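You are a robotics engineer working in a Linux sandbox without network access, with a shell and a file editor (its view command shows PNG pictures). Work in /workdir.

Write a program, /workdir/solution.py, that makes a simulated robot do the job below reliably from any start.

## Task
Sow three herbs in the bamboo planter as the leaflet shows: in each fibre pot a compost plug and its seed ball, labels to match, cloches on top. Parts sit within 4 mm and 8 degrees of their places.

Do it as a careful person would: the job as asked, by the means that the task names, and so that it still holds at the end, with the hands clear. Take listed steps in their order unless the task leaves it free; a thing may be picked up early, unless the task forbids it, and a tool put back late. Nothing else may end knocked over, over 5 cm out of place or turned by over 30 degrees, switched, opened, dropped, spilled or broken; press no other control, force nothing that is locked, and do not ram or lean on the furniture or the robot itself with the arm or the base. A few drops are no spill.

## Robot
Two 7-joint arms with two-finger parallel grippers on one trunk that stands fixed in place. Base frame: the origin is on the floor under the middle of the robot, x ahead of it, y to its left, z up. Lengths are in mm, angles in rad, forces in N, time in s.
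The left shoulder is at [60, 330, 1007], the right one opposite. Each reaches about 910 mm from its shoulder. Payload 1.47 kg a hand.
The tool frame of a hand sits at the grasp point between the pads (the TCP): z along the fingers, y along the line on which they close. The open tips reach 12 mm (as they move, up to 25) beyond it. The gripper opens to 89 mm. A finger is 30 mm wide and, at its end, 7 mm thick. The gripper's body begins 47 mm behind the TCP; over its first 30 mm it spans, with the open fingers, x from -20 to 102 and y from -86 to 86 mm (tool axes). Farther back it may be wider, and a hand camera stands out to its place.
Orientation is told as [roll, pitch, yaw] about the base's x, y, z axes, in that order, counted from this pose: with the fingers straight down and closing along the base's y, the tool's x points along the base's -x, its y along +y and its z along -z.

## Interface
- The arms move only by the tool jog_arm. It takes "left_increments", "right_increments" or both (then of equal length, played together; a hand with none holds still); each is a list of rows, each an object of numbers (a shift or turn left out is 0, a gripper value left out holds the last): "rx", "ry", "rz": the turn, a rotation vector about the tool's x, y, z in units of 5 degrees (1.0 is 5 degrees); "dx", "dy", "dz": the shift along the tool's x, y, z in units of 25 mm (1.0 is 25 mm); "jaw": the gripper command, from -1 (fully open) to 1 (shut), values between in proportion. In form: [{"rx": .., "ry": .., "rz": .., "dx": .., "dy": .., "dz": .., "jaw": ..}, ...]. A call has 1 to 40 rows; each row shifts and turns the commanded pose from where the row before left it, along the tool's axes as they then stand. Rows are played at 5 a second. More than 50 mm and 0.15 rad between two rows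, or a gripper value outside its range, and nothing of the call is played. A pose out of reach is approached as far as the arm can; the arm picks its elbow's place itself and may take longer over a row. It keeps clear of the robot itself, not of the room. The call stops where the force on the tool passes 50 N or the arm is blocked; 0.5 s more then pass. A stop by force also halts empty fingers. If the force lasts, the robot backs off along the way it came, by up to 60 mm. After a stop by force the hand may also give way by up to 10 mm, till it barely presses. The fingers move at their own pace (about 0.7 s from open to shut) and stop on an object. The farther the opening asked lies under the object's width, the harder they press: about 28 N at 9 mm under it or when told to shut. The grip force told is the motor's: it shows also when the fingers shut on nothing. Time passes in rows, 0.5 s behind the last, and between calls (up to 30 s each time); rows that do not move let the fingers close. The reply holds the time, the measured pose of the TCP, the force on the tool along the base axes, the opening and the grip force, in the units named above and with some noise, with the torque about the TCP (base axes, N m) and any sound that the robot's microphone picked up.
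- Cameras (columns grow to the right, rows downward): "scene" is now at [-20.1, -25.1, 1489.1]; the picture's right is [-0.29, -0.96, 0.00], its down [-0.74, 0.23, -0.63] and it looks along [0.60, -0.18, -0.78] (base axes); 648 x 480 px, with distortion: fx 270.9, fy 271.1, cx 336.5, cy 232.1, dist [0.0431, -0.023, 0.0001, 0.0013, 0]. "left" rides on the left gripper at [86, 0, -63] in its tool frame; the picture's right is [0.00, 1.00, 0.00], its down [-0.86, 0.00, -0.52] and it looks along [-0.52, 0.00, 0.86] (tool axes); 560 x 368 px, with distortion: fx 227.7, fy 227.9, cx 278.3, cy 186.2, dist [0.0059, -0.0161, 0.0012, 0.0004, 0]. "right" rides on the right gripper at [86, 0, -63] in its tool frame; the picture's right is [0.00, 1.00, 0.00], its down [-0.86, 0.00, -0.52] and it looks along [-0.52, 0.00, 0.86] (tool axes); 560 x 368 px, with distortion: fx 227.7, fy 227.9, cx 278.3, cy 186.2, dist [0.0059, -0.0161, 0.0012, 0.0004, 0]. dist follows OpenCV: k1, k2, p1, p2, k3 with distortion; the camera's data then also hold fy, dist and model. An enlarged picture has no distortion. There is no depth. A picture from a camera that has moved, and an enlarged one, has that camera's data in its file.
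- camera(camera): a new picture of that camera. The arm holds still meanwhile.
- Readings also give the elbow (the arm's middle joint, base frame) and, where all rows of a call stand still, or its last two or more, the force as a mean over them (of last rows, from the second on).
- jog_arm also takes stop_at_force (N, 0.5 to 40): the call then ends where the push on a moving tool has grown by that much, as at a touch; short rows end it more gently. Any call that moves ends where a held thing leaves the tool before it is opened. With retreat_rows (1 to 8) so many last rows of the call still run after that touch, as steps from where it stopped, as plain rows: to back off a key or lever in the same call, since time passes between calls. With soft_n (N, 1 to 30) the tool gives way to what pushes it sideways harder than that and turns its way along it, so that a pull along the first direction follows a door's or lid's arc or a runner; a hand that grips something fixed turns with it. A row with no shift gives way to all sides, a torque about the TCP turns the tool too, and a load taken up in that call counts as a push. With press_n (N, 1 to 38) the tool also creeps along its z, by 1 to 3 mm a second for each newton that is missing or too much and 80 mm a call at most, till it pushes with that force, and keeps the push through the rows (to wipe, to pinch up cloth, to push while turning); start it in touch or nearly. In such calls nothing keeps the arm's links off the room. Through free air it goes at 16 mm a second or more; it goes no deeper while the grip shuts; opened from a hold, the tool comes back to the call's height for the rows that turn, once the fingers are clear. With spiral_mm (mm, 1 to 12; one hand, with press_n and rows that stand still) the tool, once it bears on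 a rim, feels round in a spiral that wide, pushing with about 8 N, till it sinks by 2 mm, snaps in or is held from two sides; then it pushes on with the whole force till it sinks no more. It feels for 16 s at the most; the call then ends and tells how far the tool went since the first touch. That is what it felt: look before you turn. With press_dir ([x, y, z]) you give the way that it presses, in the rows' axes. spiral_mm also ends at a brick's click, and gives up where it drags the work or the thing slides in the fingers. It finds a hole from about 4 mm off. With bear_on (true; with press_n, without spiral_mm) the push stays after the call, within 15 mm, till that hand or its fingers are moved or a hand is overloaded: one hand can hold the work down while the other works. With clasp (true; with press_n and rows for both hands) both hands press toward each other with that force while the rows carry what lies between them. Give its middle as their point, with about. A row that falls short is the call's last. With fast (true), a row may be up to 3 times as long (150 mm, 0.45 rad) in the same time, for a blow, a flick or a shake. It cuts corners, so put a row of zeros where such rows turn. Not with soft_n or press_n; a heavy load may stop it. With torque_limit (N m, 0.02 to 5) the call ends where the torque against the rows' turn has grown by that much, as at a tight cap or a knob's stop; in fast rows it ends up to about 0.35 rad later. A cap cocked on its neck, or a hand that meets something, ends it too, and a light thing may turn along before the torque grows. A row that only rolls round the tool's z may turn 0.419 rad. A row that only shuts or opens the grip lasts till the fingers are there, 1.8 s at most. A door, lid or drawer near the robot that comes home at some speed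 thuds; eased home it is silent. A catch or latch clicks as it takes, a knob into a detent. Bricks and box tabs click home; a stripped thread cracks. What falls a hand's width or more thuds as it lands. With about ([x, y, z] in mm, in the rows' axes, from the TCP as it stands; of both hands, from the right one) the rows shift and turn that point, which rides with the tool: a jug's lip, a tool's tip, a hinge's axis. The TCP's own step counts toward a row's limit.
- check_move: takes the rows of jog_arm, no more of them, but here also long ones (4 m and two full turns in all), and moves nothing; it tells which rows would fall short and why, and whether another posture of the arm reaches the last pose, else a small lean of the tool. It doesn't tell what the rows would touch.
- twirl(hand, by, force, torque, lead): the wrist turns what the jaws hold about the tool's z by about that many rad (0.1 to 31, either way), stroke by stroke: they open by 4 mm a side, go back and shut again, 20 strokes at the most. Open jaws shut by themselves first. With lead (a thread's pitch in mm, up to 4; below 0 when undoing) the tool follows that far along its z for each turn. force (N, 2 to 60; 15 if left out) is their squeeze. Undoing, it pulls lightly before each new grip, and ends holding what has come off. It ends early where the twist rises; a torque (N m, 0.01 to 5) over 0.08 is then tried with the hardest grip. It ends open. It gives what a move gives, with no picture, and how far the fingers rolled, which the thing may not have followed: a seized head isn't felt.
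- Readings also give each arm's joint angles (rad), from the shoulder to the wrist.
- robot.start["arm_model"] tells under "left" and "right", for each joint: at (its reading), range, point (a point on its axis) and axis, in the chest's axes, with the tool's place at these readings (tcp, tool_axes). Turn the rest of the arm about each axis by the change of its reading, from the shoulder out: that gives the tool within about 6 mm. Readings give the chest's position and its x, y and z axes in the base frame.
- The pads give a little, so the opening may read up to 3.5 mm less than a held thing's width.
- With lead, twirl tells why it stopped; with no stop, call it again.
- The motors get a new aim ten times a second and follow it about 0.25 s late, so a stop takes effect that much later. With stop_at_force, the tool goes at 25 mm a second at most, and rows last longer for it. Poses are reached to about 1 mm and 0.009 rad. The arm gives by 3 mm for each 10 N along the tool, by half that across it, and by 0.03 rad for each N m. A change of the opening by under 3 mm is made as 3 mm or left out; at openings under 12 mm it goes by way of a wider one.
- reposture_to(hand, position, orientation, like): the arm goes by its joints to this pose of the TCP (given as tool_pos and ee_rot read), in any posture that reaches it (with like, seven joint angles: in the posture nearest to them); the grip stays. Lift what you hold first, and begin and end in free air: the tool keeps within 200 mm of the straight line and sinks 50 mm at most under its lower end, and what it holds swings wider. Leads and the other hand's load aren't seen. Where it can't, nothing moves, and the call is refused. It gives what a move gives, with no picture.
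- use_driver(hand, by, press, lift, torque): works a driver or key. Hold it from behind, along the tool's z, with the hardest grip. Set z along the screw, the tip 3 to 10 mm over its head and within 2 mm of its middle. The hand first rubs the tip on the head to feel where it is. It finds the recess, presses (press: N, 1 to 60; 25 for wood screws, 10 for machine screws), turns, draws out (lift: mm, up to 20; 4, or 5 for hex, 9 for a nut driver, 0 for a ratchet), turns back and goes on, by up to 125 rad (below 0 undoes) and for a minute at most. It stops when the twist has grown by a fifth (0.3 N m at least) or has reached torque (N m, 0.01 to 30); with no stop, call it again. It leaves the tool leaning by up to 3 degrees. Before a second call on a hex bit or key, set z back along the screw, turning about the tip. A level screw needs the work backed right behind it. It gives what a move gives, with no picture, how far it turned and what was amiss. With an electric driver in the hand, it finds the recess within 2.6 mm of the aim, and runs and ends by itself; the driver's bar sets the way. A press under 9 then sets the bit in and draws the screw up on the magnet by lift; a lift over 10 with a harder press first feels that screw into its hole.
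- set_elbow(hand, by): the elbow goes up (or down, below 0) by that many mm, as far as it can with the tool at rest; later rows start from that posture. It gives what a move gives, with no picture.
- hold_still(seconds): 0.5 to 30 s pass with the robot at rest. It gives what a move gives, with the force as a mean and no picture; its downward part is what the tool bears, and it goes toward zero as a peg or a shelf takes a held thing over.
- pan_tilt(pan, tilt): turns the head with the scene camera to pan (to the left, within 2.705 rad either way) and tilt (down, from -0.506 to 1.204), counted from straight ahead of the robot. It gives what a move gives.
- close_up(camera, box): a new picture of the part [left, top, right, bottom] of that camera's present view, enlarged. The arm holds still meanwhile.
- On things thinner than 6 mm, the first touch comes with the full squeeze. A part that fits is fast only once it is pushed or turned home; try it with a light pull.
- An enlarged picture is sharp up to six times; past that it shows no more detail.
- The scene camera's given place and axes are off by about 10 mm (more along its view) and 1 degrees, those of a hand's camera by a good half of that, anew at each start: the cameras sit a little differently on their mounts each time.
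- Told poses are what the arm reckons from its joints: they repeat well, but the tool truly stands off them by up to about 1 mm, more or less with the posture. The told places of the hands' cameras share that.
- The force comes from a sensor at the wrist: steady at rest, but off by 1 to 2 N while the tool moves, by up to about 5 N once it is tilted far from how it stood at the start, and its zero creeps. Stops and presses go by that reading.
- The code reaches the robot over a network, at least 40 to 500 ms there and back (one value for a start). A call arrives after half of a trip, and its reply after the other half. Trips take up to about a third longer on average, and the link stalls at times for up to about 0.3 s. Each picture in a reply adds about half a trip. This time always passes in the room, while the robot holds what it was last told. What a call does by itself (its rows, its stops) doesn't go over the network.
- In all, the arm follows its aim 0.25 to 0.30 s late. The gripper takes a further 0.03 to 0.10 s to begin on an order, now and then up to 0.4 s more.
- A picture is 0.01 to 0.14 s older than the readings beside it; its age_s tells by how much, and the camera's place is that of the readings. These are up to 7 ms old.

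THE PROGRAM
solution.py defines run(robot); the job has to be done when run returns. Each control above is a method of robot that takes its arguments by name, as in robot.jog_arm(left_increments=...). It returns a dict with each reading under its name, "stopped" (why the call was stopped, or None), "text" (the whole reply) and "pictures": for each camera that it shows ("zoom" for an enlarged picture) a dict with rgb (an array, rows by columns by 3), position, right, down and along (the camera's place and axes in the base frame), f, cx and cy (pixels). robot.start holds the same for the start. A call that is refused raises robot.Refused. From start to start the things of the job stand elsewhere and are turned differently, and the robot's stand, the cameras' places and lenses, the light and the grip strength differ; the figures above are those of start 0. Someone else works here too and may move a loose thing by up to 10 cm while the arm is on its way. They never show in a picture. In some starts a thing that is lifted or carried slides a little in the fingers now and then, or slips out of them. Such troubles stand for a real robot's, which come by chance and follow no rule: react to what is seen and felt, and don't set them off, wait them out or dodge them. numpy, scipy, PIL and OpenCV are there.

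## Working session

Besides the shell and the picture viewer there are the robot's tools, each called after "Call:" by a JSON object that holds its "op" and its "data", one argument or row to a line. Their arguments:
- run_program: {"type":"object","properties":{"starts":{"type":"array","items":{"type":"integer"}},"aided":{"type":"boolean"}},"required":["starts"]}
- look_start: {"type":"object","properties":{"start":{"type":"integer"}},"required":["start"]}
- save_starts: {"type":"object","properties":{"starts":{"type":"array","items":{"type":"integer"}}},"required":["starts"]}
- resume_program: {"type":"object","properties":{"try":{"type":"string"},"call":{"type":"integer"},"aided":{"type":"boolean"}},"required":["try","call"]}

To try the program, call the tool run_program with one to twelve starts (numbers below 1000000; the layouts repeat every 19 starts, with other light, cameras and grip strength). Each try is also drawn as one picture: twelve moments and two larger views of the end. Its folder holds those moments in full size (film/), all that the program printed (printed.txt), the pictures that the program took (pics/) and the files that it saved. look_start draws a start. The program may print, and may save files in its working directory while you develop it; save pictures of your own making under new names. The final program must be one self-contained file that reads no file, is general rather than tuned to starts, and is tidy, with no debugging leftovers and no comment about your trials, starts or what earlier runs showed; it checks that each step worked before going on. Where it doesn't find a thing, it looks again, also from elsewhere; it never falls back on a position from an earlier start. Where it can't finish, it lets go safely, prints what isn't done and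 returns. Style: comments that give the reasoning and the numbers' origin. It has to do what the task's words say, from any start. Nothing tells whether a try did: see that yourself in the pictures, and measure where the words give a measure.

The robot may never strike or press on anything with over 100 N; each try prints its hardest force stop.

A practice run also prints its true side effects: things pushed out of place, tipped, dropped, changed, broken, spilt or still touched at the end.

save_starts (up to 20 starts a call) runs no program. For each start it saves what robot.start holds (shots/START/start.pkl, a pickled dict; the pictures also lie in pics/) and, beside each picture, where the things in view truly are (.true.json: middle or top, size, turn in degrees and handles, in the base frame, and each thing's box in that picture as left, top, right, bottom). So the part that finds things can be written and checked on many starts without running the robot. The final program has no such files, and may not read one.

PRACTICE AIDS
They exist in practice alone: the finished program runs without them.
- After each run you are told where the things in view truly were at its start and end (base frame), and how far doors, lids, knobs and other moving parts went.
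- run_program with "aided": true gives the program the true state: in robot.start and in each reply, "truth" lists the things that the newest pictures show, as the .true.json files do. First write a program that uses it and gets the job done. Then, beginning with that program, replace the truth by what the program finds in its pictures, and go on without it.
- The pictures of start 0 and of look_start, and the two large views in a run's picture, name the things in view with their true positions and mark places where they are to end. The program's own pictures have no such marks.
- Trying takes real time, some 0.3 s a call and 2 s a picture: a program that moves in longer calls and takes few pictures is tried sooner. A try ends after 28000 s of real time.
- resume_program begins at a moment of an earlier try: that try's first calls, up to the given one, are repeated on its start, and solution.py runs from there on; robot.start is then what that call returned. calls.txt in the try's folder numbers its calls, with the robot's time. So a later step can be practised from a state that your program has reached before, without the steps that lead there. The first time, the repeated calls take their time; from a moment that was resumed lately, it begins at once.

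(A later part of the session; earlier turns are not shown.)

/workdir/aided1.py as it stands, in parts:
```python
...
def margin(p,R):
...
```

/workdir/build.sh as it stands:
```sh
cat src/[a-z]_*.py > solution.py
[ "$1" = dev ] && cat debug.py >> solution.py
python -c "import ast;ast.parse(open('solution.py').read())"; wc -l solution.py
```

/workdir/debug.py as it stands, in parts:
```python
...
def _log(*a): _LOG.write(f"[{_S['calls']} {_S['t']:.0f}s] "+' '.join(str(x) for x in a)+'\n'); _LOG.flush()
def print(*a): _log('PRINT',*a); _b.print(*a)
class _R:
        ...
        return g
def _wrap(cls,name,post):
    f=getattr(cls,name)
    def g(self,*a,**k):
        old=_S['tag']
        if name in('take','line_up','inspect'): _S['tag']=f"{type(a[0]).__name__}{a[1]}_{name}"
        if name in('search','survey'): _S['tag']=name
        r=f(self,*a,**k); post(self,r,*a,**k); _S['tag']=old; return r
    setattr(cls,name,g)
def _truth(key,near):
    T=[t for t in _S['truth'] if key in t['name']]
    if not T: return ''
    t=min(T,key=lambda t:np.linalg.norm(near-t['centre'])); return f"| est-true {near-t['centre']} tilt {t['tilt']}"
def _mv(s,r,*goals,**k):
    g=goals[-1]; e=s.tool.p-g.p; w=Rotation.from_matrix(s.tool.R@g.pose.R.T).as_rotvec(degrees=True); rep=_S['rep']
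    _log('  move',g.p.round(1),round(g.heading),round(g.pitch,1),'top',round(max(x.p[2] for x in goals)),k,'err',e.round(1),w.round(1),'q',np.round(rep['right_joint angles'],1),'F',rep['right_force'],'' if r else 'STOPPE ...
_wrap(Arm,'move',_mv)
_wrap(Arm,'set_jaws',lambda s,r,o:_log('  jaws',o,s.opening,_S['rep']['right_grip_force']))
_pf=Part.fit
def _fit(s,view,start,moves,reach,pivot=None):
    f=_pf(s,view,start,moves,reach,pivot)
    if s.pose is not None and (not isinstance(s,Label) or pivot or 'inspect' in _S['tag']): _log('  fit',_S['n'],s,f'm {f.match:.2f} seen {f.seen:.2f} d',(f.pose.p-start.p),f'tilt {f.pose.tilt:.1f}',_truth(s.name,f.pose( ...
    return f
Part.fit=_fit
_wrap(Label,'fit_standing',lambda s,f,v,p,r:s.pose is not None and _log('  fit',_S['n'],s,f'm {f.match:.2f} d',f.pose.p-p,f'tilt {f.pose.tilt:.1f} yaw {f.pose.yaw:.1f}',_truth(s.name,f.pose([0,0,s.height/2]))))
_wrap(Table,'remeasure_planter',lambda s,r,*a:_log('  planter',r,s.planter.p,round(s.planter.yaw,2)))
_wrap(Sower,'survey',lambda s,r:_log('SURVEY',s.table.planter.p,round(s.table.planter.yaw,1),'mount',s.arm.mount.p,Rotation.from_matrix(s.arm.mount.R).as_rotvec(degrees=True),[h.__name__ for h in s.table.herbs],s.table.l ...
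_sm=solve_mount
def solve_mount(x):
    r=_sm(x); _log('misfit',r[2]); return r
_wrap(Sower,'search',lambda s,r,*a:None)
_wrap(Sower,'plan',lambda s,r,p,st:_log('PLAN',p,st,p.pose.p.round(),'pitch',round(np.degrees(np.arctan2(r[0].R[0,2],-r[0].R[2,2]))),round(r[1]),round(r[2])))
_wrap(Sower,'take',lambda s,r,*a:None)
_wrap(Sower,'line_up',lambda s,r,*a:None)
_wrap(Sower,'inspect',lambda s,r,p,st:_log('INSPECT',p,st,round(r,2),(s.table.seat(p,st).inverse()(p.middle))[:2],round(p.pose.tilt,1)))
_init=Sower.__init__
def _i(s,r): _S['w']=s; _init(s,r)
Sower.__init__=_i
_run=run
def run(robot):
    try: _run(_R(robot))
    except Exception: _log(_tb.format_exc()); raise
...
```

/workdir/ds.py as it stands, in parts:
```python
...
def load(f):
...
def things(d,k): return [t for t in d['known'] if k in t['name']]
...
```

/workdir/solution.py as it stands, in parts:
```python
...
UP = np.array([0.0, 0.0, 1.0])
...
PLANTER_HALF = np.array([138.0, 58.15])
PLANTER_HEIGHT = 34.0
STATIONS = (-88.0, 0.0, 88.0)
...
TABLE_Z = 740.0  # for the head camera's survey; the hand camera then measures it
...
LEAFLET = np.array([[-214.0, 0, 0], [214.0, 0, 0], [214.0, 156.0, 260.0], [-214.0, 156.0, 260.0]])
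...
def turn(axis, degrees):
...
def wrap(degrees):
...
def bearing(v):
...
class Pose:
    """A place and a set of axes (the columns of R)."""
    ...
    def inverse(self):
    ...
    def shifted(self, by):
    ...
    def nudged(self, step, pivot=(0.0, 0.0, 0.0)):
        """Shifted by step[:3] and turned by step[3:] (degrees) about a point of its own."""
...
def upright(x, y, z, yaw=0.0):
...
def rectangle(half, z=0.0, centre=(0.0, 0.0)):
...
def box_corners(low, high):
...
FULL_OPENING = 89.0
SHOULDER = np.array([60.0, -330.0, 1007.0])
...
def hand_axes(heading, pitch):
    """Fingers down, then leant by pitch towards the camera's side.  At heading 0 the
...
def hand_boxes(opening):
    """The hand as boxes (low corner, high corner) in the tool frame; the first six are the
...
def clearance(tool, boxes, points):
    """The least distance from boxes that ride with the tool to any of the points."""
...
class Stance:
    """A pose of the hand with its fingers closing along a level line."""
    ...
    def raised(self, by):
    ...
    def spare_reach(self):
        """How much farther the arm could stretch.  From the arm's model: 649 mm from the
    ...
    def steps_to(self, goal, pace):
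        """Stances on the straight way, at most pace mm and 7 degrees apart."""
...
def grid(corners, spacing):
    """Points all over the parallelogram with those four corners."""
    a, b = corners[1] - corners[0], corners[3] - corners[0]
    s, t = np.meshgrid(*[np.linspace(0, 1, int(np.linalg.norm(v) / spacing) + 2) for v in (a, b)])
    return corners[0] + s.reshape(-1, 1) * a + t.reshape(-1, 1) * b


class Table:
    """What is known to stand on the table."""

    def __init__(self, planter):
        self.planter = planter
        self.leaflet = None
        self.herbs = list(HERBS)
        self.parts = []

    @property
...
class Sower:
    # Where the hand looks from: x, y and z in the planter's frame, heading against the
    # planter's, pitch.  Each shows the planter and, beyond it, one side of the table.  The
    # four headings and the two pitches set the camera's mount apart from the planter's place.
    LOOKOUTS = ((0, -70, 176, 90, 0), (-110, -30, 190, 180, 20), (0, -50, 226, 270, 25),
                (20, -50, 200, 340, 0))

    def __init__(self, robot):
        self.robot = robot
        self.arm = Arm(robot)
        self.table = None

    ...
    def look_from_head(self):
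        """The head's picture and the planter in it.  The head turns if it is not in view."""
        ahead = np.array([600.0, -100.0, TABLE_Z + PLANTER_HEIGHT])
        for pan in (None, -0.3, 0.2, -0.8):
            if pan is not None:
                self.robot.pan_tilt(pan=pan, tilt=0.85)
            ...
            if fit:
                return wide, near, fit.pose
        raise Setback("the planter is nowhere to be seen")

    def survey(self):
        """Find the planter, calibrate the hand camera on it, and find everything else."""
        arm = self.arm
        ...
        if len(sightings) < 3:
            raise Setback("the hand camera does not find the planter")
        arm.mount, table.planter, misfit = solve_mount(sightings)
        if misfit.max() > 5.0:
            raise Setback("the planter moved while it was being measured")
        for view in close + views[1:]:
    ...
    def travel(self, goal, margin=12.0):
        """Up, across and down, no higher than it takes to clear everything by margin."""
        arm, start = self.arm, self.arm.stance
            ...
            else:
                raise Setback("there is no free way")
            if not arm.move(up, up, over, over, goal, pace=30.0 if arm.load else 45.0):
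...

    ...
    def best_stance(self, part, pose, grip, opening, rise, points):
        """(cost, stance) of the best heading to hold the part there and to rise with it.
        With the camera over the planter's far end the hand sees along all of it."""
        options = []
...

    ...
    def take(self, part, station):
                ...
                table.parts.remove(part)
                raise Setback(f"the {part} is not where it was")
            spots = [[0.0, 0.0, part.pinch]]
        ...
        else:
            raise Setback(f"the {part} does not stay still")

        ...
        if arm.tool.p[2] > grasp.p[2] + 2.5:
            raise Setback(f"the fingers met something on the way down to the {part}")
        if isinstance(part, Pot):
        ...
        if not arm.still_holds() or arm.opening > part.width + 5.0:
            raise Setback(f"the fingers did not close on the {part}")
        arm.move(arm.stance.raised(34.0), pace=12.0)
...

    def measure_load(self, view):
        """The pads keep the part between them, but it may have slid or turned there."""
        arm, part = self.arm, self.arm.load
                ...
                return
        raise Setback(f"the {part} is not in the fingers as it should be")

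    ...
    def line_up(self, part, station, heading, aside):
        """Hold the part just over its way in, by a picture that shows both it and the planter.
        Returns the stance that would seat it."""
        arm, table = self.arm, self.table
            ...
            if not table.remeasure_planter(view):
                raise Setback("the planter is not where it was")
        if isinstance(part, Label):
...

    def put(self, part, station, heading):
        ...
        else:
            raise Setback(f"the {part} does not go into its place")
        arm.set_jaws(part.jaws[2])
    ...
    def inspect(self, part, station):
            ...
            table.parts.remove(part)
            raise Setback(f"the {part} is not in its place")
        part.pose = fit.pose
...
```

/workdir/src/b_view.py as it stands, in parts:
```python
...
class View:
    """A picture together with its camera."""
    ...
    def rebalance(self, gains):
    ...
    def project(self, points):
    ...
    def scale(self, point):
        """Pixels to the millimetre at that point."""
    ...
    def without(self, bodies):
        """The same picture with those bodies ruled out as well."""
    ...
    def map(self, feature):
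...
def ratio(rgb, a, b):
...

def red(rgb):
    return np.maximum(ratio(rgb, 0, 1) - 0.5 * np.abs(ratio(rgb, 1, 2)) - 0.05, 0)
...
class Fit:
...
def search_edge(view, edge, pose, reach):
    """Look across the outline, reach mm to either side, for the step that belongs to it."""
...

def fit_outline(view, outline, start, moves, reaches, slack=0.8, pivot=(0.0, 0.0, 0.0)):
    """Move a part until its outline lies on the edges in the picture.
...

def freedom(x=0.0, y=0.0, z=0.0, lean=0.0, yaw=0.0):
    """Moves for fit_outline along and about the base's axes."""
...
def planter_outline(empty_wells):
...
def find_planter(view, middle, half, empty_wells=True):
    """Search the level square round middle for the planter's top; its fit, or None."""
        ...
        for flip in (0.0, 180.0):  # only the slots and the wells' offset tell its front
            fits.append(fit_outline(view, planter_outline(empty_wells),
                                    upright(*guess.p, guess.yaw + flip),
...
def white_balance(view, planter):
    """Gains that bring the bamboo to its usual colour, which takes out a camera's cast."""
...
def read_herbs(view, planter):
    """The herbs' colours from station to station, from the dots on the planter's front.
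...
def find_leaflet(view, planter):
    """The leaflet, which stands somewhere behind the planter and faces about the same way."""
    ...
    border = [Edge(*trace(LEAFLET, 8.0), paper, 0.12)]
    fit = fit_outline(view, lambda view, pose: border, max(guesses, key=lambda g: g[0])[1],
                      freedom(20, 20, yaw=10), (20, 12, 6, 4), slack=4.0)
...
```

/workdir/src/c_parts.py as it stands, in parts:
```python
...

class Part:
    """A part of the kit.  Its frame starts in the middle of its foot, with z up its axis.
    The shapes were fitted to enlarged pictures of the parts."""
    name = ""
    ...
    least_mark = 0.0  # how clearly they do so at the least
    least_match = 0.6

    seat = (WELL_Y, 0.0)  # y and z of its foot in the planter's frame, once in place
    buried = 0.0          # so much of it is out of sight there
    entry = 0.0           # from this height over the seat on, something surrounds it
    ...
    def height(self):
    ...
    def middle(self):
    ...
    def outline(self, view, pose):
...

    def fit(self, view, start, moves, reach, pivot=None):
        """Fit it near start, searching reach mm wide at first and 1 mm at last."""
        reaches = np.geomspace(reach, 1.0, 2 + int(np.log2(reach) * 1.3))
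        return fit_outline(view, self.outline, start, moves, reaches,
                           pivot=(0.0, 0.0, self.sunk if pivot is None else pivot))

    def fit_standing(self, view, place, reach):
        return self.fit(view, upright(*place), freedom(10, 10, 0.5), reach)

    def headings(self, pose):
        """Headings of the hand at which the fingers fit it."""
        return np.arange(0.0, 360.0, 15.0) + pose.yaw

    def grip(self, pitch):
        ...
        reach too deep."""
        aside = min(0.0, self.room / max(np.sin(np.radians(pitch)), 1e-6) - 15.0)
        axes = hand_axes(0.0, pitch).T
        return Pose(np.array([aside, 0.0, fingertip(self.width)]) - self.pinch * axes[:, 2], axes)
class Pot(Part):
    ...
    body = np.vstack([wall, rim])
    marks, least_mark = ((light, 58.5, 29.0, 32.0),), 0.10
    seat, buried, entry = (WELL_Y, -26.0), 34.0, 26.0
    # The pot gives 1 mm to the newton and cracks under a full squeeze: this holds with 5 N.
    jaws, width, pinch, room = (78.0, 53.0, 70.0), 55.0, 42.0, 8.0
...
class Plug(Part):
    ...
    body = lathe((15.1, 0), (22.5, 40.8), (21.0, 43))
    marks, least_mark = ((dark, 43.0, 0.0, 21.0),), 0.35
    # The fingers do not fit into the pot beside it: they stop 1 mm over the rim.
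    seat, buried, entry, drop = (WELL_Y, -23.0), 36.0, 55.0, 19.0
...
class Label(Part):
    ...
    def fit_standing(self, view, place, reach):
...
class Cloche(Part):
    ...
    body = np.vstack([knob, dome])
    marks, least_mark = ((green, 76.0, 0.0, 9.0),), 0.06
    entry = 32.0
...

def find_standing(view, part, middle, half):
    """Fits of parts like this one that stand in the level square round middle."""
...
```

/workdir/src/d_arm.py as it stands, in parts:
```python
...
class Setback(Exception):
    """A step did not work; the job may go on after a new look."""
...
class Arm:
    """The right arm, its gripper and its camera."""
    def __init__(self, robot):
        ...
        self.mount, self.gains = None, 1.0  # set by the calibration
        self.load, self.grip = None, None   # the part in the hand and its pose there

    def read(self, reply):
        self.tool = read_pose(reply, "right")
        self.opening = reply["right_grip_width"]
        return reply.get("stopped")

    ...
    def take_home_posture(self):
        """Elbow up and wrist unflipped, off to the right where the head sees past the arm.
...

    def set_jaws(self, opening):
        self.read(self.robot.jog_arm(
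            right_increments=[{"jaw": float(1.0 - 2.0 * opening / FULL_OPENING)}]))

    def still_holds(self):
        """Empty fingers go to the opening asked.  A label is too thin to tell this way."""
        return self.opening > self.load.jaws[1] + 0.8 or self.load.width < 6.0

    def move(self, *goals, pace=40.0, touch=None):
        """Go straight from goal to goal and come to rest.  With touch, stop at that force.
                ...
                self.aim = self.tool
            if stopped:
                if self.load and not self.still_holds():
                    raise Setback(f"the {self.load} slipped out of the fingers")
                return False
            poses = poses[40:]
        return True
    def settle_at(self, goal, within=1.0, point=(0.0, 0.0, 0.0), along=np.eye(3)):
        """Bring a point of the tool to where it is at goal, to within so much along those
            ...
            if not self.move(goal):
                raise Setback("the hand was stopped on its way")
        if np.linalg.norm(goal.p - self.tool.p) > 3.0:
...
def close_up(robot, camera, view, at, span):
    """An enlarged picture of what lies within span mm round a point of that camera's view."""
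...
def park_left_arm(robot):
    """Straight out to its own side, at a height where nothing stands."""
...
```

```bash
cd /workdir && cp -r src src_v1 && python - <<'E'
def sub(f,a,b,n=1):
    s=open(f).read(); assert s.count(a)==n,(f,a,s.count(a)); open(f,'w').write(s.replace(a,b))
B='src/b_view.py'
s=open(B).read()
i=s.index('def fit_outline('); j=s.index('def freedom(')
s=s[:i]+'''def fit_outline(views, outline, start, moves, reaches, slack=0.8, pivot=(0.0, 0.0, 0.0)):
    """Move a part until its outline lies on the edges in the pictures.

    outline(view, pose) lists the part's edges.  The rows of moves are the shifts and turns
    that are allowed (see Pose.nudged), each as large as it is expected to be at most.
    The search narrows through reaches; an edge within slack mm counts as a match.
    """
    moves = np.asarray(moves, float)
    amounts = np.zeros(len(moves))
    for reach in reaches:
        pose = start.nudged(amounts @ moves, pivot)
        edges = [(view, edge) for view in views for edge in outline(view, pose) if len(edge.points)]
        if not edges:
            return Fit(pose, 0.0, 0.0)
        found, normals, good, seen = (np.concatenate(column) for column in zip(
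            *[search_edge(view, edge, pose, reach) for view, edge in edges]))
        if good.sum() < 6:
            return Fit(pose, 0.0, float(seen.mean()))

        def misses(values):
            moved = start.nudged(values @ moves, pivot)
            pixels = np.vstack([view.project(moved(edge.points)) for view, edge in edges])
            return ((pixels - found) * normals).sum(axis=1)[good]

        for spread in (0.6, 0.3, 0.15):  # Gauss-Newton, trusting outliers less each time
            miss = misses(amounts)
            slopes = np.column_stack([(misses(amounts + 1e-4 * e) - miss) / 1e-4
                                      for e in np.eye(len(moves))])
            weights = 1.0 / (1.0 + (miss / max(spread * reach, 0.3 * slack)) ** 2) ** 2
            weighted = slopes.T * weights
            amounts = amounts - np.linalg.solve(weighted @ slopes + np.eye(len(moves)),
                                                weighted @ miss + amounts)
    slack = max(slack, 1.1 / views[0].scale(start.p))  # never finer than a pixel
    match = (np.abs(misses(amounts)) < slack).sum() / max(seen.sum(), 1)
    return Fit(start.nudged(amounts @ moves, pivot), float(match), float(seen.mean()))


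'''+s[j:]
open(B,'w').write(s)
sub(B,'fits.append(fit_outline(view, planter_outline','fits.append(fit_outline([view], planter_outline')
sub(B,'fit = fit_outline(view, lambda view, pose: border','fit = fit_outline([view], lambda view, pose: border')
sub(B,'''def red(rgb):''','''def fibre(rgb):
    """The pots' tan lies between the table's grey (ratio 0.1) and the bamboo (0.43)."""
    return -np.abs(ratio(rgb, 0, 2) - 0.29)


def red(rgb):''')

C='src/c_parts.py'
sub(C,'''    least_match = 0.6

''','''    least_match = 0.6
    toppled = None    # on its side: (feature, a point's height on its axis, its radius there)

''')
sub(C,'''    def fit(self, view, start, moves, reach, pivot=None):''','''    def fit(self, views, start, moves, reach, pivot=None):''')
sub(C,'''return fit_outline(view, self.outline, start, moves, reaches,''','''return fit_outline(views, self.outline, start, moves, reaches,''')
sub(C,'''    def fit_standing(self, view, place, reach):
        return self.fit(view, upright(*place), freedom(10, 10, 0.5), reach)

    def headings(self, pose):
        """Headings of the hand at which the fingers fit it."""
        return np.arange(0.0, 360.0, 15.0) + pose.yaw
''','''    def locate(self, views, start, reach):
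        """Fit it where it rests, at about the height and the tilt of start."""
        return self.fit(views, start, freedom(10, 10, 0.5, yaw=10), reach)

    def headings(self, pose):
        """Headings of the hand at which the fingers fit it."""
        if pose.tilt > STRAIGHT:
            return np.array([0.0, 180.0]) + bearing(pose.R[:, 2])
        return np.arange(0.0, 360.0, 15.0)

    def straightened(self):
        """Its pose once the fingers have closed on it, which takes out a slight lean."""
        if self.pose.tilt > STRAIGHT:
            return self.pose
        return upright(*self.pose([0.0, 0.0, self.pinch]) - self.pinch * UP, self.pose.yaw)
''')
sub(C,'''        aside = min(0.0, self.room / max(np.sin(np.radians(pitch)), 1e-6) - 15.0)
''','''        aside = np.sign(pitch) * min(0.0, self.room / (abs(np.sin(np.radians(pitch))) + 1e-6) - 15)
''')
sub(C,'''class Part:
''','''STRAIGHT = 8.0  # up to this tilt, the task counts a part as upright


class Part:
''')
sub(C,'''    marks, least_mark = ((light, 58.5, 29.0, 32.0),), 0.10
''','''    marks, least_mark = ((light, 58.5, 29.0, 32.0),), 0.10
    toppled = (fibre, 34.0, 26.0)
''')
sub(C,'''    marks, least_mark = ((dark, 43.0, 0.0, 21.0),), 0.35
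''','''    marks, least_mark = ((dark, 26.0, 0.0, 22.0),), 0.35
    toppled = (dark, 24.0, 19.0)
''')
sub(C,'''    marks, least_mark = ((green, 76.0, 0.0, 9.0),), 0.06''','''    marks, least_mark = ((green, 72.0, 0.0, 10.0),), 0.06''')
sub(C,'''    def fit_standing(self, view, place, reach):
        return max((self.fit(view, upright(*place, yaw), freedom(10, 10, 0.5, 2, 20), reach)
                    for yaw in range(0, 180, 30)), key=lambda fit: fit.match)
''','''    def locate(self, views, start, reach):
        return max((self.fit(views, upright(*start.p, yaw), freedom(10, 10, 0.5, 2, 20), reach)
                    for yaw in range(0, 180, 30)), key=lambda fit: fit.match)
''')
s=open(C).read(); i=s.index('def find_standing(')
s=s[:i]+'''def find_marks(view, marks, least, middle, half):
    """The places in the level square round middle over which those marks stand out best."""
    cell = max(half / 200.0, 1.0)
    score = 0.0
    for feature, z, inner, outer in marks:
        image, places = view.plan(view.map(feature), middle + z * UP, half, cell)
        free = view.plan(view.free, middle + z * UP, half, cell)[0]
        steps = np.arange(-int((outer + 8) / cell), int((outer + 8) / cell) + 1) * cell
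        r = np.hypot(*np.meshgrid(steps, steps))
        means, shown = [], 1.0
        for area in ((r >= inner) & (r <= outer),
                     (np.abs(r - outer - 5) <= 3) | (np.abs(r - inner + 5) <= 3)):
            kernel = (area / area.sum()).astype(np.float32)
            share = cv2.filter2D(free, -1, kernel)
            means.append(cv2.filter2D(image * free, -1, kernel) / np.maximum(share, 0.01))
            shown = shown * (share > 0.6)
        score = score + shown * (means[0] - means[1]) / len(marks)
    peaks = np.argwhere((score == maximum_filter(score, int(24 / cell))) & (score > least))
    return [np.r_[places[row, column, :2], middle[2]]
            for row, column in sorted(peaks, key=lambda peak: -score[tuple(peak)])[:8]]


def find_standing(view, part, middle, half):
    """Fits of parts like this one that stand in the level square round middle."""
    fits = [part.locate([view], upright(*place), 8.0)
            for place in find_marks(view, part.marks, part.least_mark, middle, half)]
    return [fit for fit in fits if fit.match > part.least_match and fit.seen > 0.5]


def find_fallen(views, part, middle, half):
    """The same for a part that may also lean, lie on its side, or rest somewhat higher or
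    lower than middle.  Pictures from two places tell its height."""
    starts = [part.locate(views[:1], upright(*place), 8.0).pose
              for place in find_marks(views[0], part.marks, part.least_mark, middle, half)]
    if part.toppled:
        feature, along, radius = part.toppled
        for place in find_marks(views[0], [(feature, radius, 0.0, radius)], 0.03, middle, half)[:4]:
            for direction in range(0, 360, 45):
                axes = turn("z", direction) @ turn("y", 79.0)  # both taper by 11 degrees
                starts.append(Pose(place + radius * UP - along * axes[:, 2], axes))
    lean = 0.0 if isinstance(part, Ball) else 10.0
    fits = [part.fit(views, start, freedom(10, 10, 10, lean, 2 * lean), 12.0, part.height / 2)
            for start in starts]
    return [fit for fit in fits if fit.match > part.least_match and fit.seen > 0.5]
'''
open(C,'w').write(s)

D='src/d_arm.py'
sub(D,'''        self.opening = reply["right_grip_width"]
''','''        self.opening, self.squeeze = reply["right_grip_width"], reply["right_grip_force"]
''')
sub(D,'''    def still_holds(self):
        """Empty fingers go to the opening asked.  A label is too thin to tell this way."""
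        return self.opening > self.load.jaws[1] + 0.8 or self.load.width < 6.0
''','''    def holds_something(self):
        """Empty fingers reach the opening asked without force, or shut on each other."""
        return self.squeeze > 1.5 and self.opening > 1.0
''')
sub(D,'''            if stopped:
                if self.load and not self.still_holds():
                    raise Setback(f"the {self.load} slipped out of the fingers")
                return False
''','''            if self.load and not self.holds_something():
                raise Setback(f"the {self.load} slipped out of the fingers")
            if stopped:
                return False
''')
sub(D,'''        self.load, self.grip = None, None   # the part in the hand and its pose there
''','''        self.load, self.grip = None, None   # the part in the hand and its pose there
        self.source = None                  # the stance at which it was taken
''')
E
cat > src/e_job.py <<'E'


# ---------------------------------------------------------------------------- the table

STEPS = (Pot, Plug, Ball, Label, Cloche)  # the leaflet's order


def grid(corners, spacing):
    """Points all over the parallelogram with those four corners."""
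    a, b = corners[1] - corners[0], corners[3] - corners[0]
    s, t = np.meshgrid(*[np.linspace(0, 1, int(np.linalg.norm(v) / spacing) + 2) for v in (a, b)])
    return corners[0] + s.reshape(-1, 1) * a + t.reshape(-1, 1) * b


class Table:
    """What is known to stand on the table."""

    def __init__(self, planter):
        self.planter = planter
        self.leaflet = None
        self.herbs = list(HERBS)
        self.parts = []

    @property
    def z(self):
        return self.planter.p[2] - PLANTER_HEIGHT

    def seat(self, kind, station):
        return self.planter @ upright(STATIONS[station], *kind.seat)

    def colour(self, kind, station):
        return self.herbs[station] if kind in (Ball, Label) else None

    def like(self, kind, colour):
        return [p for p in self.parts if type(p) is kind and p.colour is colour]

    def lacks(self, kind, colour):
        """How many such parts are not accounted for."""
        return (1 if colour else len(STATIONS)) - len(self.like(kind, colour))

    def placed(self, kind, station):
        return next((p for p in self.parts if type(p) is kind and p.station == station), None)

    def obstacles(self, without=()):
        clouds = [self.planter(grid(rectangle(PLANTER_HALF), 12.0))]
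        clouds += [p.pose(p.body[::1 + len(p.body) // 60]) for p in self.parts if p not in without]
        if self.leaflet:
            clouds.append(self.leaflet(grid(LEAFLET, 16.0)))
        return np.vstack(clouds)

    def uncluttered(self, view):
        """The picture without the known parts and without the leaflet's drawings of them."""
        return view.without([p.pose(p.body) for p in self.parts]
                            + ([self.leaflet(LEAFLET)] if self.leaflet else []))

    def could_hold(self, part, pose):
        """Whether a part can really be there: in reach, and neither in the table nor in the
        planter, whose wells and coloured dots look like parts."""
        local = self.planter.inverse()(pose([0.0, 0.0, part.height / 2]))
        return (np.linalg.norm(pose.p - SHOULDER) < 1020.0
                and pose(part.body)[:, 2].min() > self.z - 6.0
                and (local[2] > 0.0 or (np.abs(local[:2]) > PLANTER_HALF + 5.0).any()))

    def notice(self, views, kind, colour):
        """Add the parts of one kind that these pictures show standing as they were laid out."""
        part, level = kind(colour), np.r_[self.planter.p[:2], self.z + kind.stand]
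        sightings = [(fit.match ** 4 * view.scale(fit.pose.p), fit.pose) for view in views
                     for fit in find_standing(view, part, level, 560.0)
                     if self.could_hold(part, fit.pose)]
        # A place counts by all the sightings near it, and the sharpest of those tells the pose.
        while sightings and self.lacks(kind, colour):
            near = np.array([[np.linalg.norm(a.p - b.p) < 20.0 for _, a in sightings]
                             for _, b in sightings])
            group = near[np.argmax(near @ [weight for weight, _ in sightings])]
            best = max((s for s, member in zip(sightings, group) if member), key=lambda s: s[0])
            self.parts.append(kind(colour, best[1]))
            sightings = [s for s, member in zip(sightings, group) if not member]

    def notice_stray(self, views, kind, colour, near):
        """Add one such part that these two pictures show, wherever and however it has come to
        rest.  Returns whether there was one."""
        part = kind(colour)
        for station in range(len(STATIONS)):
            if self.colour(kind, station) is colour and not self.placed(kind, station) \
                    and self.try_seat(views, part, station):
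                self.parts.append(part)
                return True
        part, views = kind(colour), [self.uncluttered(view) for view in views]
        fits = [fit for z in (self.z + kind.stand / 2, self.planter.p[2])
                for fit in find_fallen(views, part, np.r_[near[:2], z], 320.0)
                if self.could_hold(part, fit.pose)]
        if fits:
            part.pose = max(fits, key=lambda fit: fit.match).pose
            self.parts.append(part)
        return bool(fits)

    def try_seat(self, views, part, station):
        """Measure the part at that station; returns whether it shows there.  It counts as in
        place within 3 mm and 6 degrees, which leaves the rest of the task's 4 mm and 8 degrees
        for the error of measuring.  What lies deep in a pot cannot be taken out again."""
        seat, part.sunk = self.seat(part, station), part.buried
        fit = part.fit(views, seat, freedom(4, 4, 0.5, 0.0 if isinstance(part, Ball) else 2.0), 6.0)
        if fit.match < 0.55 or fit.seen < 0.3:
            return False
        part.pose = fit.pose
        if part.drop or self.miss(part, station) < 3.0 and fit.pose.tilt < 6.0:
            part.station = station
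        return True

    def miss(self, part, station):
        return float(np.linalg.norm((part.middle - self.seat(part, station).p)[:2]))

    def move_planter(self, pose):
        shift = pose @ self.planter.inverse()
        for part in self.parts:
            if part.station is not None:
                part.pose = shift @ part.pose
        self.planter = pose


# ---------------------------------------------------------------------------- the job

class Sower:
    # Where the hand looks from: x, y and z in the planter's frame, heading against the
    # planter's, pitch.  Each shows the planter and, beyond it, one side of the table.  The
    # four headings and the two pitches set the camera's mount apart from the planter's place.
    LOOKOUTS = ((0, -70, 176, 90, 0), (-110, -30, 190, 180, 20), (0, -50, 226, 270, 25),
                (20, -50, 200, 340, 0))

    def __init__(self, robot):
        self.robot = robot
        self.arm = Arm(robot)
        self.table = None

    # ---- finding things

    def lookouts(self):
        planter = self.table.planter
        stances = [Stance(planter([x, y, z]), planter.yaw + heading, pitch)
                   for x, y, z, heading, pitch in self.LOOKOUTS]
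        return [Stance(s.p, min(s.heading, s.outward + 325.0), s.pitch) for s in stances]

    def look_from_head(self):
        """The head's pictures and the planter in them.  The head turns if it is not in view."""
        ahead = np.array([600.0, -100.0, TABLE_Z + PLANTER_HEIGHT])
        for pan in (None, -0.3, 0.2, -0.8):
            if pan is not None:
                self.robot.pan_tilt(pan=pan, tilt=0.85)
            wide = View(self.robot.camera(camera="scene")["pictures"]["scene"])
            near = View(close_up(self.robot, "scene", wide, ahead + [0, -100, 0], 1000.0))
            fit = find_planter(near, ahead, 500.0) or find_planter(wide, ahead, 500.0)
            if fit:
                return wide, near, fit.pose
        raise Setback("the planter is nowhere to be seen")

    def survey(self):
        """Find the planter, calibrate the hand camera on it, and find everything else."""
        arm = self.arm
        arm.take_home_posture()
        wide, near, rough = self.look_from_head()
        table = self.table = Table(upright(*rough.p[:2], TABLE_Z + PLANTER_HEIGHT, rough.yaw))
        table.leaflet = find_leaflet(wide, rough)
        sightings, close, around = [], [], []
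        for stance in self.lookouts():
            self.travel(stance, margin=40.0)
            view = arm.look(table.planter.p, 360.0)
            fit = find_planter(view, table.planter.p, 220.0)
            if fit:
                fit = fit_outline([view], planter_outline(True), fit.pose, freedom(5, 5, 5, 1, 1),
                                  (1.5, 1.0, 1.0))
                sightings.append((view.told, view.told.inverse() @ fit.pose))
                close.append(view)
            around.append(arm.look())
        if len(sightings) < 3:
            raise Setback("the hand camera does not find the planter")
        mount, planter, misfit = solve_mount(sightings)
        if misfit.max() > 5.0:
            raise Setback("the planter moved while it was being measured")

        arm.mount, table.planter = mount, planter
        for view in close + around:
            view.camera = view.told @ mount
        for view in (wide, near):
            view.camera = planter @ rough.inverse() @ view.told
        arm.gains = white_balance(close[0], planter)
        near.rebalance(white_balance(near, planter))
        for view in close + around:
            view.rebalance(arm.gains)
        table.leaflet = find_leaflet(wide, planter)
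        table.herbs = next(filter(None, (read_herbs(v, planter) for v in close)), table.herbs)
        views = [table.uncluttered(view) for view in [near] + around]
        for kind in STEPS:
            for colour in HERBS if kind in (Ball, Label) else (None,):
                table.notice(views, kind, colour)

    def search(self, kind, colour, near):
        """Look for the parts of that kind that are not accounted for: from two sides over the
        place near which one was last, then from the lookouts."""
        table = self.table
        stances = []
        for heading in table.planter.yaw + np.array([180.0, 90.0, 270.0]):
            # 190 mm up and 50 mm back, the fingers leave that place in the picture's middle.
            place = np.r_[near[:2], table.z + 190.0] + turn("z", heading) @ [50.0, 0.0, 0.0]
            stances.append(Stance(place, heading, 20.0))
        for stance in stances + self.lookouts():
            pair = [Stance(stance.pose([0.0, y, 0.0]), stance.heading, stance.pitch)
                    for y in (-35.0, 35.0)]
            if any(s.spare_reach() < 5.0 or self.room(s, FULL_OPENING, table.obstacles()) < 15.0
                   for s in pair):
                continue
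            views = []
            for outlook in pair:
                self.travel(outlook, margin=60.0)  # the lost part may stand on the planter
                self.arm.set_jaws(FULL_OPENING)
                views.append(self.arm.look())
            while table.lacks(kind, colour) and table.notice_stray(views, kind, colour, stance.p):
                pass
            if not table.lacks(kind, colour):
                return

    def watch_planter(self, view):
        """Take the planter's place from this picture.  That takes out the error of the arm's
        posture, and follows the planter if it has been pushed."""
        table = self.table
        empty = all(p.station is None for p in table.parts)
        fit = fit_outline([table.uncluttered(view)], planter_outline(empty), table.planter,
                          freedom(2, 2, yaw=1), (5, 3, 1.5, 1))
        if fit.match < 0.5:
            fit = find_planter(self.arm.look(), table.planter.p, 280.0, empty)
        if fit is None:
            raise Setback("the planter is not where it was")
        table.move_planter(upright(*fit.pose.p[:2], table.planter.p[2], fit.pose.yaw))

    # ---- planning

    def travel(self, goal, margin=12.0):
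        """Up, across and down, no higher than it takes to clear everything by margin."""
        arm, start = self.arm, self.arm.stance
        if np.linalg.norm(goal.p - start.p) + 2 * abs(goal.heading - start.heading) > 12.0:
            boxes = hand_boxes(arm.opening)
            if arm.load:
                held = arm.grip(arm.load.body)
                boxes.append((held.min(axis=0), held.max(axis=0)))
            points = self.table.obstacles([arm.load])
            ways = []
            for z in max(start.p[2], goal.p[2]) + np.arange(0.0, 200.0, 10.0):
                up, over = start.raised(z - start.p[2]), goal.raised(z - goal.p[2])
                room = min(clearance(step.pose, boxes, points)
                           for step in [up] + up.steps_to(over, 20.0))
                ways.append((min(room, margin), up, over))
                if room > margin:
                    break
            room, up, over = max(ways, key=lambda way: way[0])
            if room < 5.0:
                raise Setback("there is no free way")
            if not arm.move(up, up, over, over, goal, pace=30.0 if arm.load else 40.0):
                raise Setback("the hand was stopped on its way")
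        arm.settle_at(goal, 1.5)

    def room(self, stance, opening, points):
        """How far the hand keeps from those points.  The table counts fourfold, since its
        height is known much better than the places of things."""
        boxes = hand_boxes(opening)
        lowest = min(stance.pose(box_corners(*box))[:, 2].min() for box in boxes)
        return min(clearance(stance.pose, boxes, points), 4.0 * (lowest - self.table.z))

    @staticmethod
    def stance_for(pose, grip, heading):
        """The stance at which a part that is held with that grip has that pose."""
        axis = turn("z", -heading) @ pose.R[:, 2]
        pitch = np.degrees(np.arctan2(grip.R[0, 2], -grip.R[2, 2]) + np.arctan2(axis[0], axis[2]))
        return Stance(pose.p - hand_axes(heading, pitch) @ grip.p, heading, float(pitch))

    def best_stance(self, part, pose, grip, opening, rise, points):
        """(cost, stance) of the best heading to hold the part there and to rise with it.
        With the camera over the planter's far end the hand sees along all of it."""
        options = []
        for heading in part.headings(pose):
            stance = self.stance_for(pose, grip, heading)
            reach = min(stance.spare_reach(), stance.raised(rise).spare_reach())
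            if reach < 10.0 or not -40.0 < stance.pitch < 65.0:
                continue
            room = self.room(stance, opening, points)
            if room > 1.0:
                swing = abs(wrap(heading - self.table.planter.yaw - 180.0))
                cost = 4.0 * max(0.0, 12.0 - room) + 0.25 * abs(stance.pitch) + 0.05 * swing
                options.append((cost, stance))
        return min(options, key=lambda option: option[0], default=(np.inf, None))

    def plan(self, part, station):
        """The grip, and the headings to take and to put the part; None if there are none.
        The hand pitches only as far as the reach, the neighbours or the part's tilt call for."""
        table = self.table
        source, seat = part.straightened(), table.seat(part, station).shifted(part.drop * UP)
        at_source = table.obstacles([part])
        at_seat = table.obstacles([part] + [p for p in table.parts
                                            if part.drop and p.station == station])
        carry = table.planter.p[2] + (95.0 if isinstance(part, (Cloche, Label)) else 50.0)
        best, plan = np.inf, None
        for pitch in sorted(range(-25 if source.tilt else 0, 60, 5), key=abs):
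            if 0.25 * abs(pitch) > best:
                break
            grip = part.grip(pitch)
            take = self.best_stance(part, source, grip, part.jaws[0], carry - source.p[2],
                                    at_source)
            put = self.best_stance(part, seat, grip, part.jaws[2], carry - seat.p[2], at_seat)
            if take[0] + put[0] < best:
                best, plan = take[0] + put[0], (grip, take[1].heading, put[1].heading)
        return plan

    # ---- taking and putting

    def take(self, part, grip, heading):
        """Look at the part from just over it until it shows where it is expected, grip it and
        lift it clear."""
        arm = self.arm
        arm.set_jaws(part.jaws[0])
        grasp = self.stance_for(part.straightened(), grip, heading)
        for _ in range(6):
            above = part.pose(part.body)[:, 2].max() - part.pose([0.0, 0.0, part.pinch])[2]
            self.travel(grasp.raised(above + 18.0))
            fit = part.locate([arm.look(part.middle, 150.0)], part.pose, 8.0)
            if fit.match < part.least_match:
                raise Setback(f"the {part} is not where it was")
            part.pose, before = fit.pose, grasp
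            heading = min(part.headings(part.pose), key=lambda h: abs(wrap(h - before.heading)))
            grasp = self.stance_for(part.straightened(), grip, heading)
            if np.linalg.norm(grasp.p - before.p) + 0.2 * abs(grasp.heading - before.heading) < 1.5:
                break
        else:
            raise Setback(f"the {part} does not stay still")

        arm.move(grasp, pace=6.0, touch=4.0)
        if arm.tool.p[2] > grasp.p[2] + 2.5:
            raise Setback(f"the fingers met something on the way down to the {part}")
        if isinstance(part, Pot):
            arm.set_jaws(part.width + 7.0)  # a short last stroke does not hit the thin wall
        arm.set_jaws(part.jaws[1])
        if not arm.holds_something() or arm.opening > part.width + 5.0:
            arm.set_jaws(part.jaws[0])
            raise Setback(f"the fingers did not close on the {part}")
        arm.load, arm.source = part, arm.stance
        arm.grip = arm.tool.inverse() @ grasp.pose @ grip
        part.sunk, part.held = 0.0, True
        arm.move(arm.stance.raised(34.0), pace=12.0)

    def measure_load(self, view):
        """The pads keep the part between them, but it may have slid or turned there."""
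        arm, part = self.arm, self.arm.load
        expected = arm.tool @ arm.grip
        across = arm.tool.R[:, 1]
        ahead, zero = np.cross(across, UP), np.zeros(3)
        sink = 0.3 if isinstance(part, Label) else 2.0  # seen edge on, a label shows no size
        moves = [np.r_[3.0 * ahead, zero], np.r_[3.0 * across, zero], np.r_[sink * UP, zero]]
        if not isinstance(part, Ball):
            moves.append(np.r_[zero, 3.0 * across])
        if isinstance(part, Label):
            moves.append(np.r_[zero, 0.5 * ahead])
        for reach in (3.0, 10.0):
            fit = part.fit([view], expected, moves, reach, part.pinch)
            if fit.match > 0.5:
                break
        else:
            raise Setback(f"the {part} is not in the fingers as it should be")
        # Half hidden by the fingers, a round part is measured to some 1 mm along the line of
        # sight.  A smaller change than twice that says less than the look before the grip.
        shift = fit.pose.p - expected.p
        steady = np.hypot(shift @ ahead, shift[2]) < 2.0 and not isinstance(part, Label)
        part.pose = expected.shifted((shift @ across) * across) if steady else fit.pose
        arm.grip = arm.tool.inverse() @ part.pose

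    def target(self, part, station):
        """The pose to bring the part to.  A plug or a ball has at least 1.4 mm of play in what
        takes it; 1 mm of that is used to make up for the miss of that part."""
        seat = self.table.seat(part, station)
        under = self.table.placed({Plug: Pot, Ball: Plug}.get(type(part)), station)
        if under is None:
            return seat
        miss = (under.middle - seat.p) * [1.0, 1.0, 0.0]
        return seat.shifted(miss * max(0.0, 1.0 - 1.0 / (np.linalg.norm(miss) + 1e-6)))

    def line_up(self, part, station, heading, aside):
        """Hold the part just over its way in, by a picture that shows both it and the planter.
        Returns the stance that would seat it."""
        arm, table = self.arm, self.table
        label, lift = isinstance(part, Label), part.entry + 7.0
        for look in range(4):
            target = self.target(part, station).shifted(aside * table.planter.R[:, 1])
            heading = min(part.headings(target), key=lambda h: abs(wrap(h - heading)))
            seated = self.stance_for(target, arm.grip, heading)
            # A label would hide its slot from the camera, so it is held back for the picture.
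            back = turn("z", heading) @ [16.0 if label else 0.0, 0.0, 0.0]
            outlook = Stance(seated.p + back + lift * UP, heading, seated.pitch)
            if look and np.linalg.norm(outlook.pose(arm.grip.p) - arm.tool(arm.grip.p)) < 2.5:
                break
            self.travel(outlook)
            view = arm.look(target.p + (lift + 8.0) * UP, 210.0)
            self.measure_load(view)
            self.watch_planter(view)
        else:
            raise Setback(f"the {part} does not stay still")
        if label:
            arm.settle_at(seated.raised(lift), 0.35, arm.grip.p, table.planter.R[:, 1])
        else:
            arm.settle_at(seated.raised(lift), 0.7, arm.grip.p, np.eye(3)[:2])
        return seated

    def put(self, part, station, heading):
        """Lower the part into its place until it touches down, and let it go."""
        arm = self.arm
        # A label has 0.8 mm of play in its slot: if it lands beside it, feel to either side.
        for aside in (0.0, 0.0, 0.7, -0.7, 1.4, -1.4):
            seated = self.line_up(part, station, heading, aside)
            goal = seated.raised(part.drop)
            if not arm.move(goal, pace=4.0, touch=3.0) and isinstance(part, Label) \
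                    and arm.tool.p[2] < goal.p[2] + part.entry - 3.5:
                arm.move(goal, pace=4.0, touch=8.0)  # its point is in, and rubs on the slot's end
            if arm.tool.p[2] < goal.p[2] + 8.0:  # on any rim it would have stopped far higher
                break
            arm.move(seated.raised(part.entry + 7.0), pace=12.0)
        else:
            raise Setback(f"the {part} does not go into its place")
        arm.load, part.held = None, False
        part.pose = self.table.seat(part, station)
        arm.set_jaws(part.jaws[2])
        arm.move(arm.stance.raised(max(part.height - part.pinch + 22.0, 45.0)), pace=15.0)

    def inspect(self, part, station):
        view = self.arm.look(part.middle, 210.0)
        self.watch_planter(view)
        if not self.table.try_seat([view], part, station):
            raise Setback(f"the {part} is not in its place")

    def let_go(self):
        """After a setback: return what the hand holds to where it was taken, and rise clear."""
        arm, part = self.arm, self.arm.load
        if part is not None:
            try:
                if arm.holds_something():
                    self.travel(arm.source.raised(34.0))
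                    arm.move(arm.source, pace=4.0, touch=3.0)
            except Setback:
                if arm.holds_something():  # no way back: set it down on what is under it
                    foot = (arm.tool @ arm.grip).p[2]
                    arm.load = None
                    arm.move(arm.stance.raised(self.table.z - foot), pace=4.0, touch=3.0)
            arm.load = None
            arm.set_jaws(part.jaws[2])
        if self.table and arm.tool.p[2] < self.table.z + 150.0:
            arm.move(arm.stance.raised(self.table.z + 150.0 - arm.tool.p[2]), pace=15.0)

    def fill(self, kind, station):
        """Bring a part of that kind to the station, in four attempts at most."""
        table = self.table
        colour, last_seen = table.colour(kind, station), None
        for _ in range(4):
            part = None
            try:
                if table.lacks(kind, colour):
                    self.search(kind, colour, self.arm.tool.p if last_seen is None else last_seen)
                if table.placed(kind, station):
                    return
                # The nearest part first: then none stands under its way to the station.
                loose = sorted((p for p in table.like(kind, colour) if p.station is None),
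                               key=lambda p: table.miss(p, station))
                plans = ((p, self.plan(p, station)) for p in loose)
                part, plan = next((pair for pair in plans if pair[1]), (None, None))
                if part is None:
                    print(f"The hand finds no {kind(colour)} that it can get at.")
                    return
                grip, take_heading, put_heading = plan
                self.take(part, grip, take_heading)
                self.put(part, station, put_heading)
                self.inspect(part, station)
                if part.station == station:
                    return
            except Setback as setback:
                print(f"Station {station + 1}: {setback}.")
                self.let_go()
                if part is not None:
                    table.parts.remove(part)
                    last_seen = self.arm.tool.p

    def sow(self):
        for attempts_left in (2, 1, 0):
            try:
                self.survey()
                break
            except Setback:
                if not attempts_left:
                    raise
        table = self.table
        for kind in STEPS:
            # The far station first, so that nothing is carried over what is already there.
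            source = [p.pose.p for p in table.parts if type(p) is kind] or [table.planter.p]
            order = (0, 1, 2) if table.planter.inverse()(np.mean(source, axis=0))[0] > 0 \
                else (2, 1, 0)
            for station in order * 2:  # a part that was hemmed in may be free the second time
                if not table.placed(kind, station):
                    self.fill(kind, station)
            if not all(table.placed(kind, station) for station in order):
                break  # the next step would cover up what is missing
        self.travel(self.lookouts()[1])

    def report(self):
        for kind in STEPS:
            for station in range(len(STATIONS)):
                part = self.table and self.table.placed(kind, station)
                if not part:
                    print(f"Not done: the {kind.name} at station {station + 1}.")
                elif self.table.miss(part, station) > 4.0:
                    print(f"Not done: the {part} at station {station + 1} sits "
                          f"{self.table.miss(part, station):.1f} mm off its place.")


def run(robot):
    sower = Sower(robot)
    try:
        park_left_arm(robot)
        sower.sow()
    except (Setback, robot.Refused) as reason:
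        print(f"Giving up: {reason}")
        sower.let_go()
    sower.report()
E
python - <<'E'
def sub(f,a,b,n=1):
    s=open(f).read(); assert s.count(a)==n,(f,a,s.count(a)); open(f,'w').write(s.replace(a,b))
sub('/workdir/src/d_arm.py','''    def set_jaws(self, opening):
        self.read(self.robot.jog_arm(
            right_increments=[{"jaw": float(1.0 - 2.0 * opening / FULL_OPENING)}]))
''','''    def set_jaws(self, opening):
        if abs(opening - self.opening) > 1.0:
            self.read(self.robot.jog_arm(
                right_increments=[{"jaw": float(1.0 - 2.0 * opening / FULL_OPENING)}]))
''')
s=open('/workdir/debug.py').read()
i=s.index('def _wrap('); 
s=s[:i]+'''def _wrap(cls,name,post):
    f=getattr(cls,name)
    def g(self,*a,**k):
        old=_S['tag']
        if name in('line_up','inspect'): _S['tag']=f"{type(a[0]).__name__}{a[1]}_{name}"
        if name=='take': _S['tag']=f"{type(a[0]).__name__}_take"
        if name in('search','survey'): _S['tag']=name
        try: r=f(self,*a,**k); post(self,r,*a,**k)
        finally: _S['tag']=old
        return r
    setattr(cls,name,g)
def _truth(key,near):
    T=[t for t in _S['truth'] if key in t['name']]
    if not T: return ''
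    t=min(T,key=lambda t:np.linalg.norm(near-t['centre'])); return f"| est-true {near-t['centre']} tilt {t['tilt']}"
def _mv(s,r,*goals,**k):
    g=goals[-1]; e=s.tool.p-g.p; w=Rotation.from_matrix(s.tool.R@g.pose.R.T).as_rotvec(degrees=True); rep=_S['rep']
    _log('  move',g.p.round(1),round(g.heading),round(g.pitch,1),'top',round(max(x.p[2] for x in goals)),k,'err',e.round(1),w.round(1),'q',np.round(rep['right_joint angles'],1),'F',rep['right_force'],s.opening,s.squeeze,'' if r else 'STOPPED')
_wrap(Arm,'move',_mv)
_wrap(Arm,'set_jaws',lambda s,r,o:_log('  jaws',o,s.opening,s.squeeze))
_pf=Part.fit
def _fit(s,view,start,moves,reach,pivot=None):
    f=_pf(s,view,start,moves,reach,pivot)
    if s.pose is not None and (not isinstance(s,Label) or pivot or 'inspect' in _S['tag']): _log('  fit',_S['n'],s,f'm {f.match:.2f} seen {f.seen:.2f} d',(f.pose.p-start.p)@_S['w'].table.planter.R,f'tilt {f.pose.tilt:.1f}',_truth(s.name,f.pose([0,0,s.height/2])))
    return f
Part.fit=_fit
_wrap(Label,'locate',lambda s,f,v,p,r:s.pose is not None and _log('  fit',_S['n'],s,f'm {f.match:.2f} d',f.pose.p-p.p,f'tilt {f.pose.tilt:.1f} yaw {f.pose.yaw:.1f}',_truth(s.name,f.pose([0,0,s.height/2]))))
_wrap(Table,'move_planter',lambda s,r,*a:_log('  planter',s.planter.p,round(s.planter.yaw,2)))
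_wrap(Table,'notice_stray',lambda s,r,*a:_log('STRAY',r,*([s.parts[-1],s.parts[-1].pose.p,round(s.parts[-1].pose.tilt),s.parts[-1].station,_truth(s.parts[-1].name,s.parts[-1].middle)] if r else [])))
_wrap(Sower,'survey',lambda s,r:_log('SURVEY',len(s.table.parts),s.table.planter.p,round(s.table.planter.yaw,1),'mount',s.arm.mount.p,Rotation.from_matrix(s.arm.mount.R).as_rotvec(degrees=True),[h.__name__ for h in s.table.herbs],s.table.leaflet and s.table.leaflet.p,[(str(p),p.pose.p.round().tolist()) for p in s.table.parts]))
_sm=solve_mount
def solve_mount(x):
    r=_sm(x); _log('misfit',r[2]); return r
_wrap(Sower,'search',lambda s,r,*a:None)
_wrap(Sower,'plan',lambda s,r,p,st:_log('PLAN',p,st,p.pose.p.round(),*(['pitch',round(np.degrees(np.arctan2(r[0].R[0,2],-r[0].R[2,2]))),round(r[1]),round(r[2])] if r else ['none'])))
_wrap(Sower,'take',lambda s,r,*a:None)
_wrap(Sower,'line_up',lambda s,r,*a:None)
_wrap(Sower,'inspect',lambda s,r,p,st:_log('INSPECT',p,st,round(s.table.miss(p,st),2),(s.table.seat(p,st).inverse()(p.middle))[:2],round(p.pose.tilt,1)))
_init=Sower.__init__
def _i(s,r): _S['w']=s; _init(s,r)
Sower.__init__=_i
_run=run
def run(robot):
    try: _run(_R(robot))
    except Exception: _log(_tb.format_exc()); raise
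    _log('END cpu',_time.process_time())
'''
open('/workdir/debug.py','w').write(s)
E
sh build.sh dev; python -m pyflakes solution.py 2>&1 | head
```

```text
1512 solution.py
python3.13: No module named pyflakes
```

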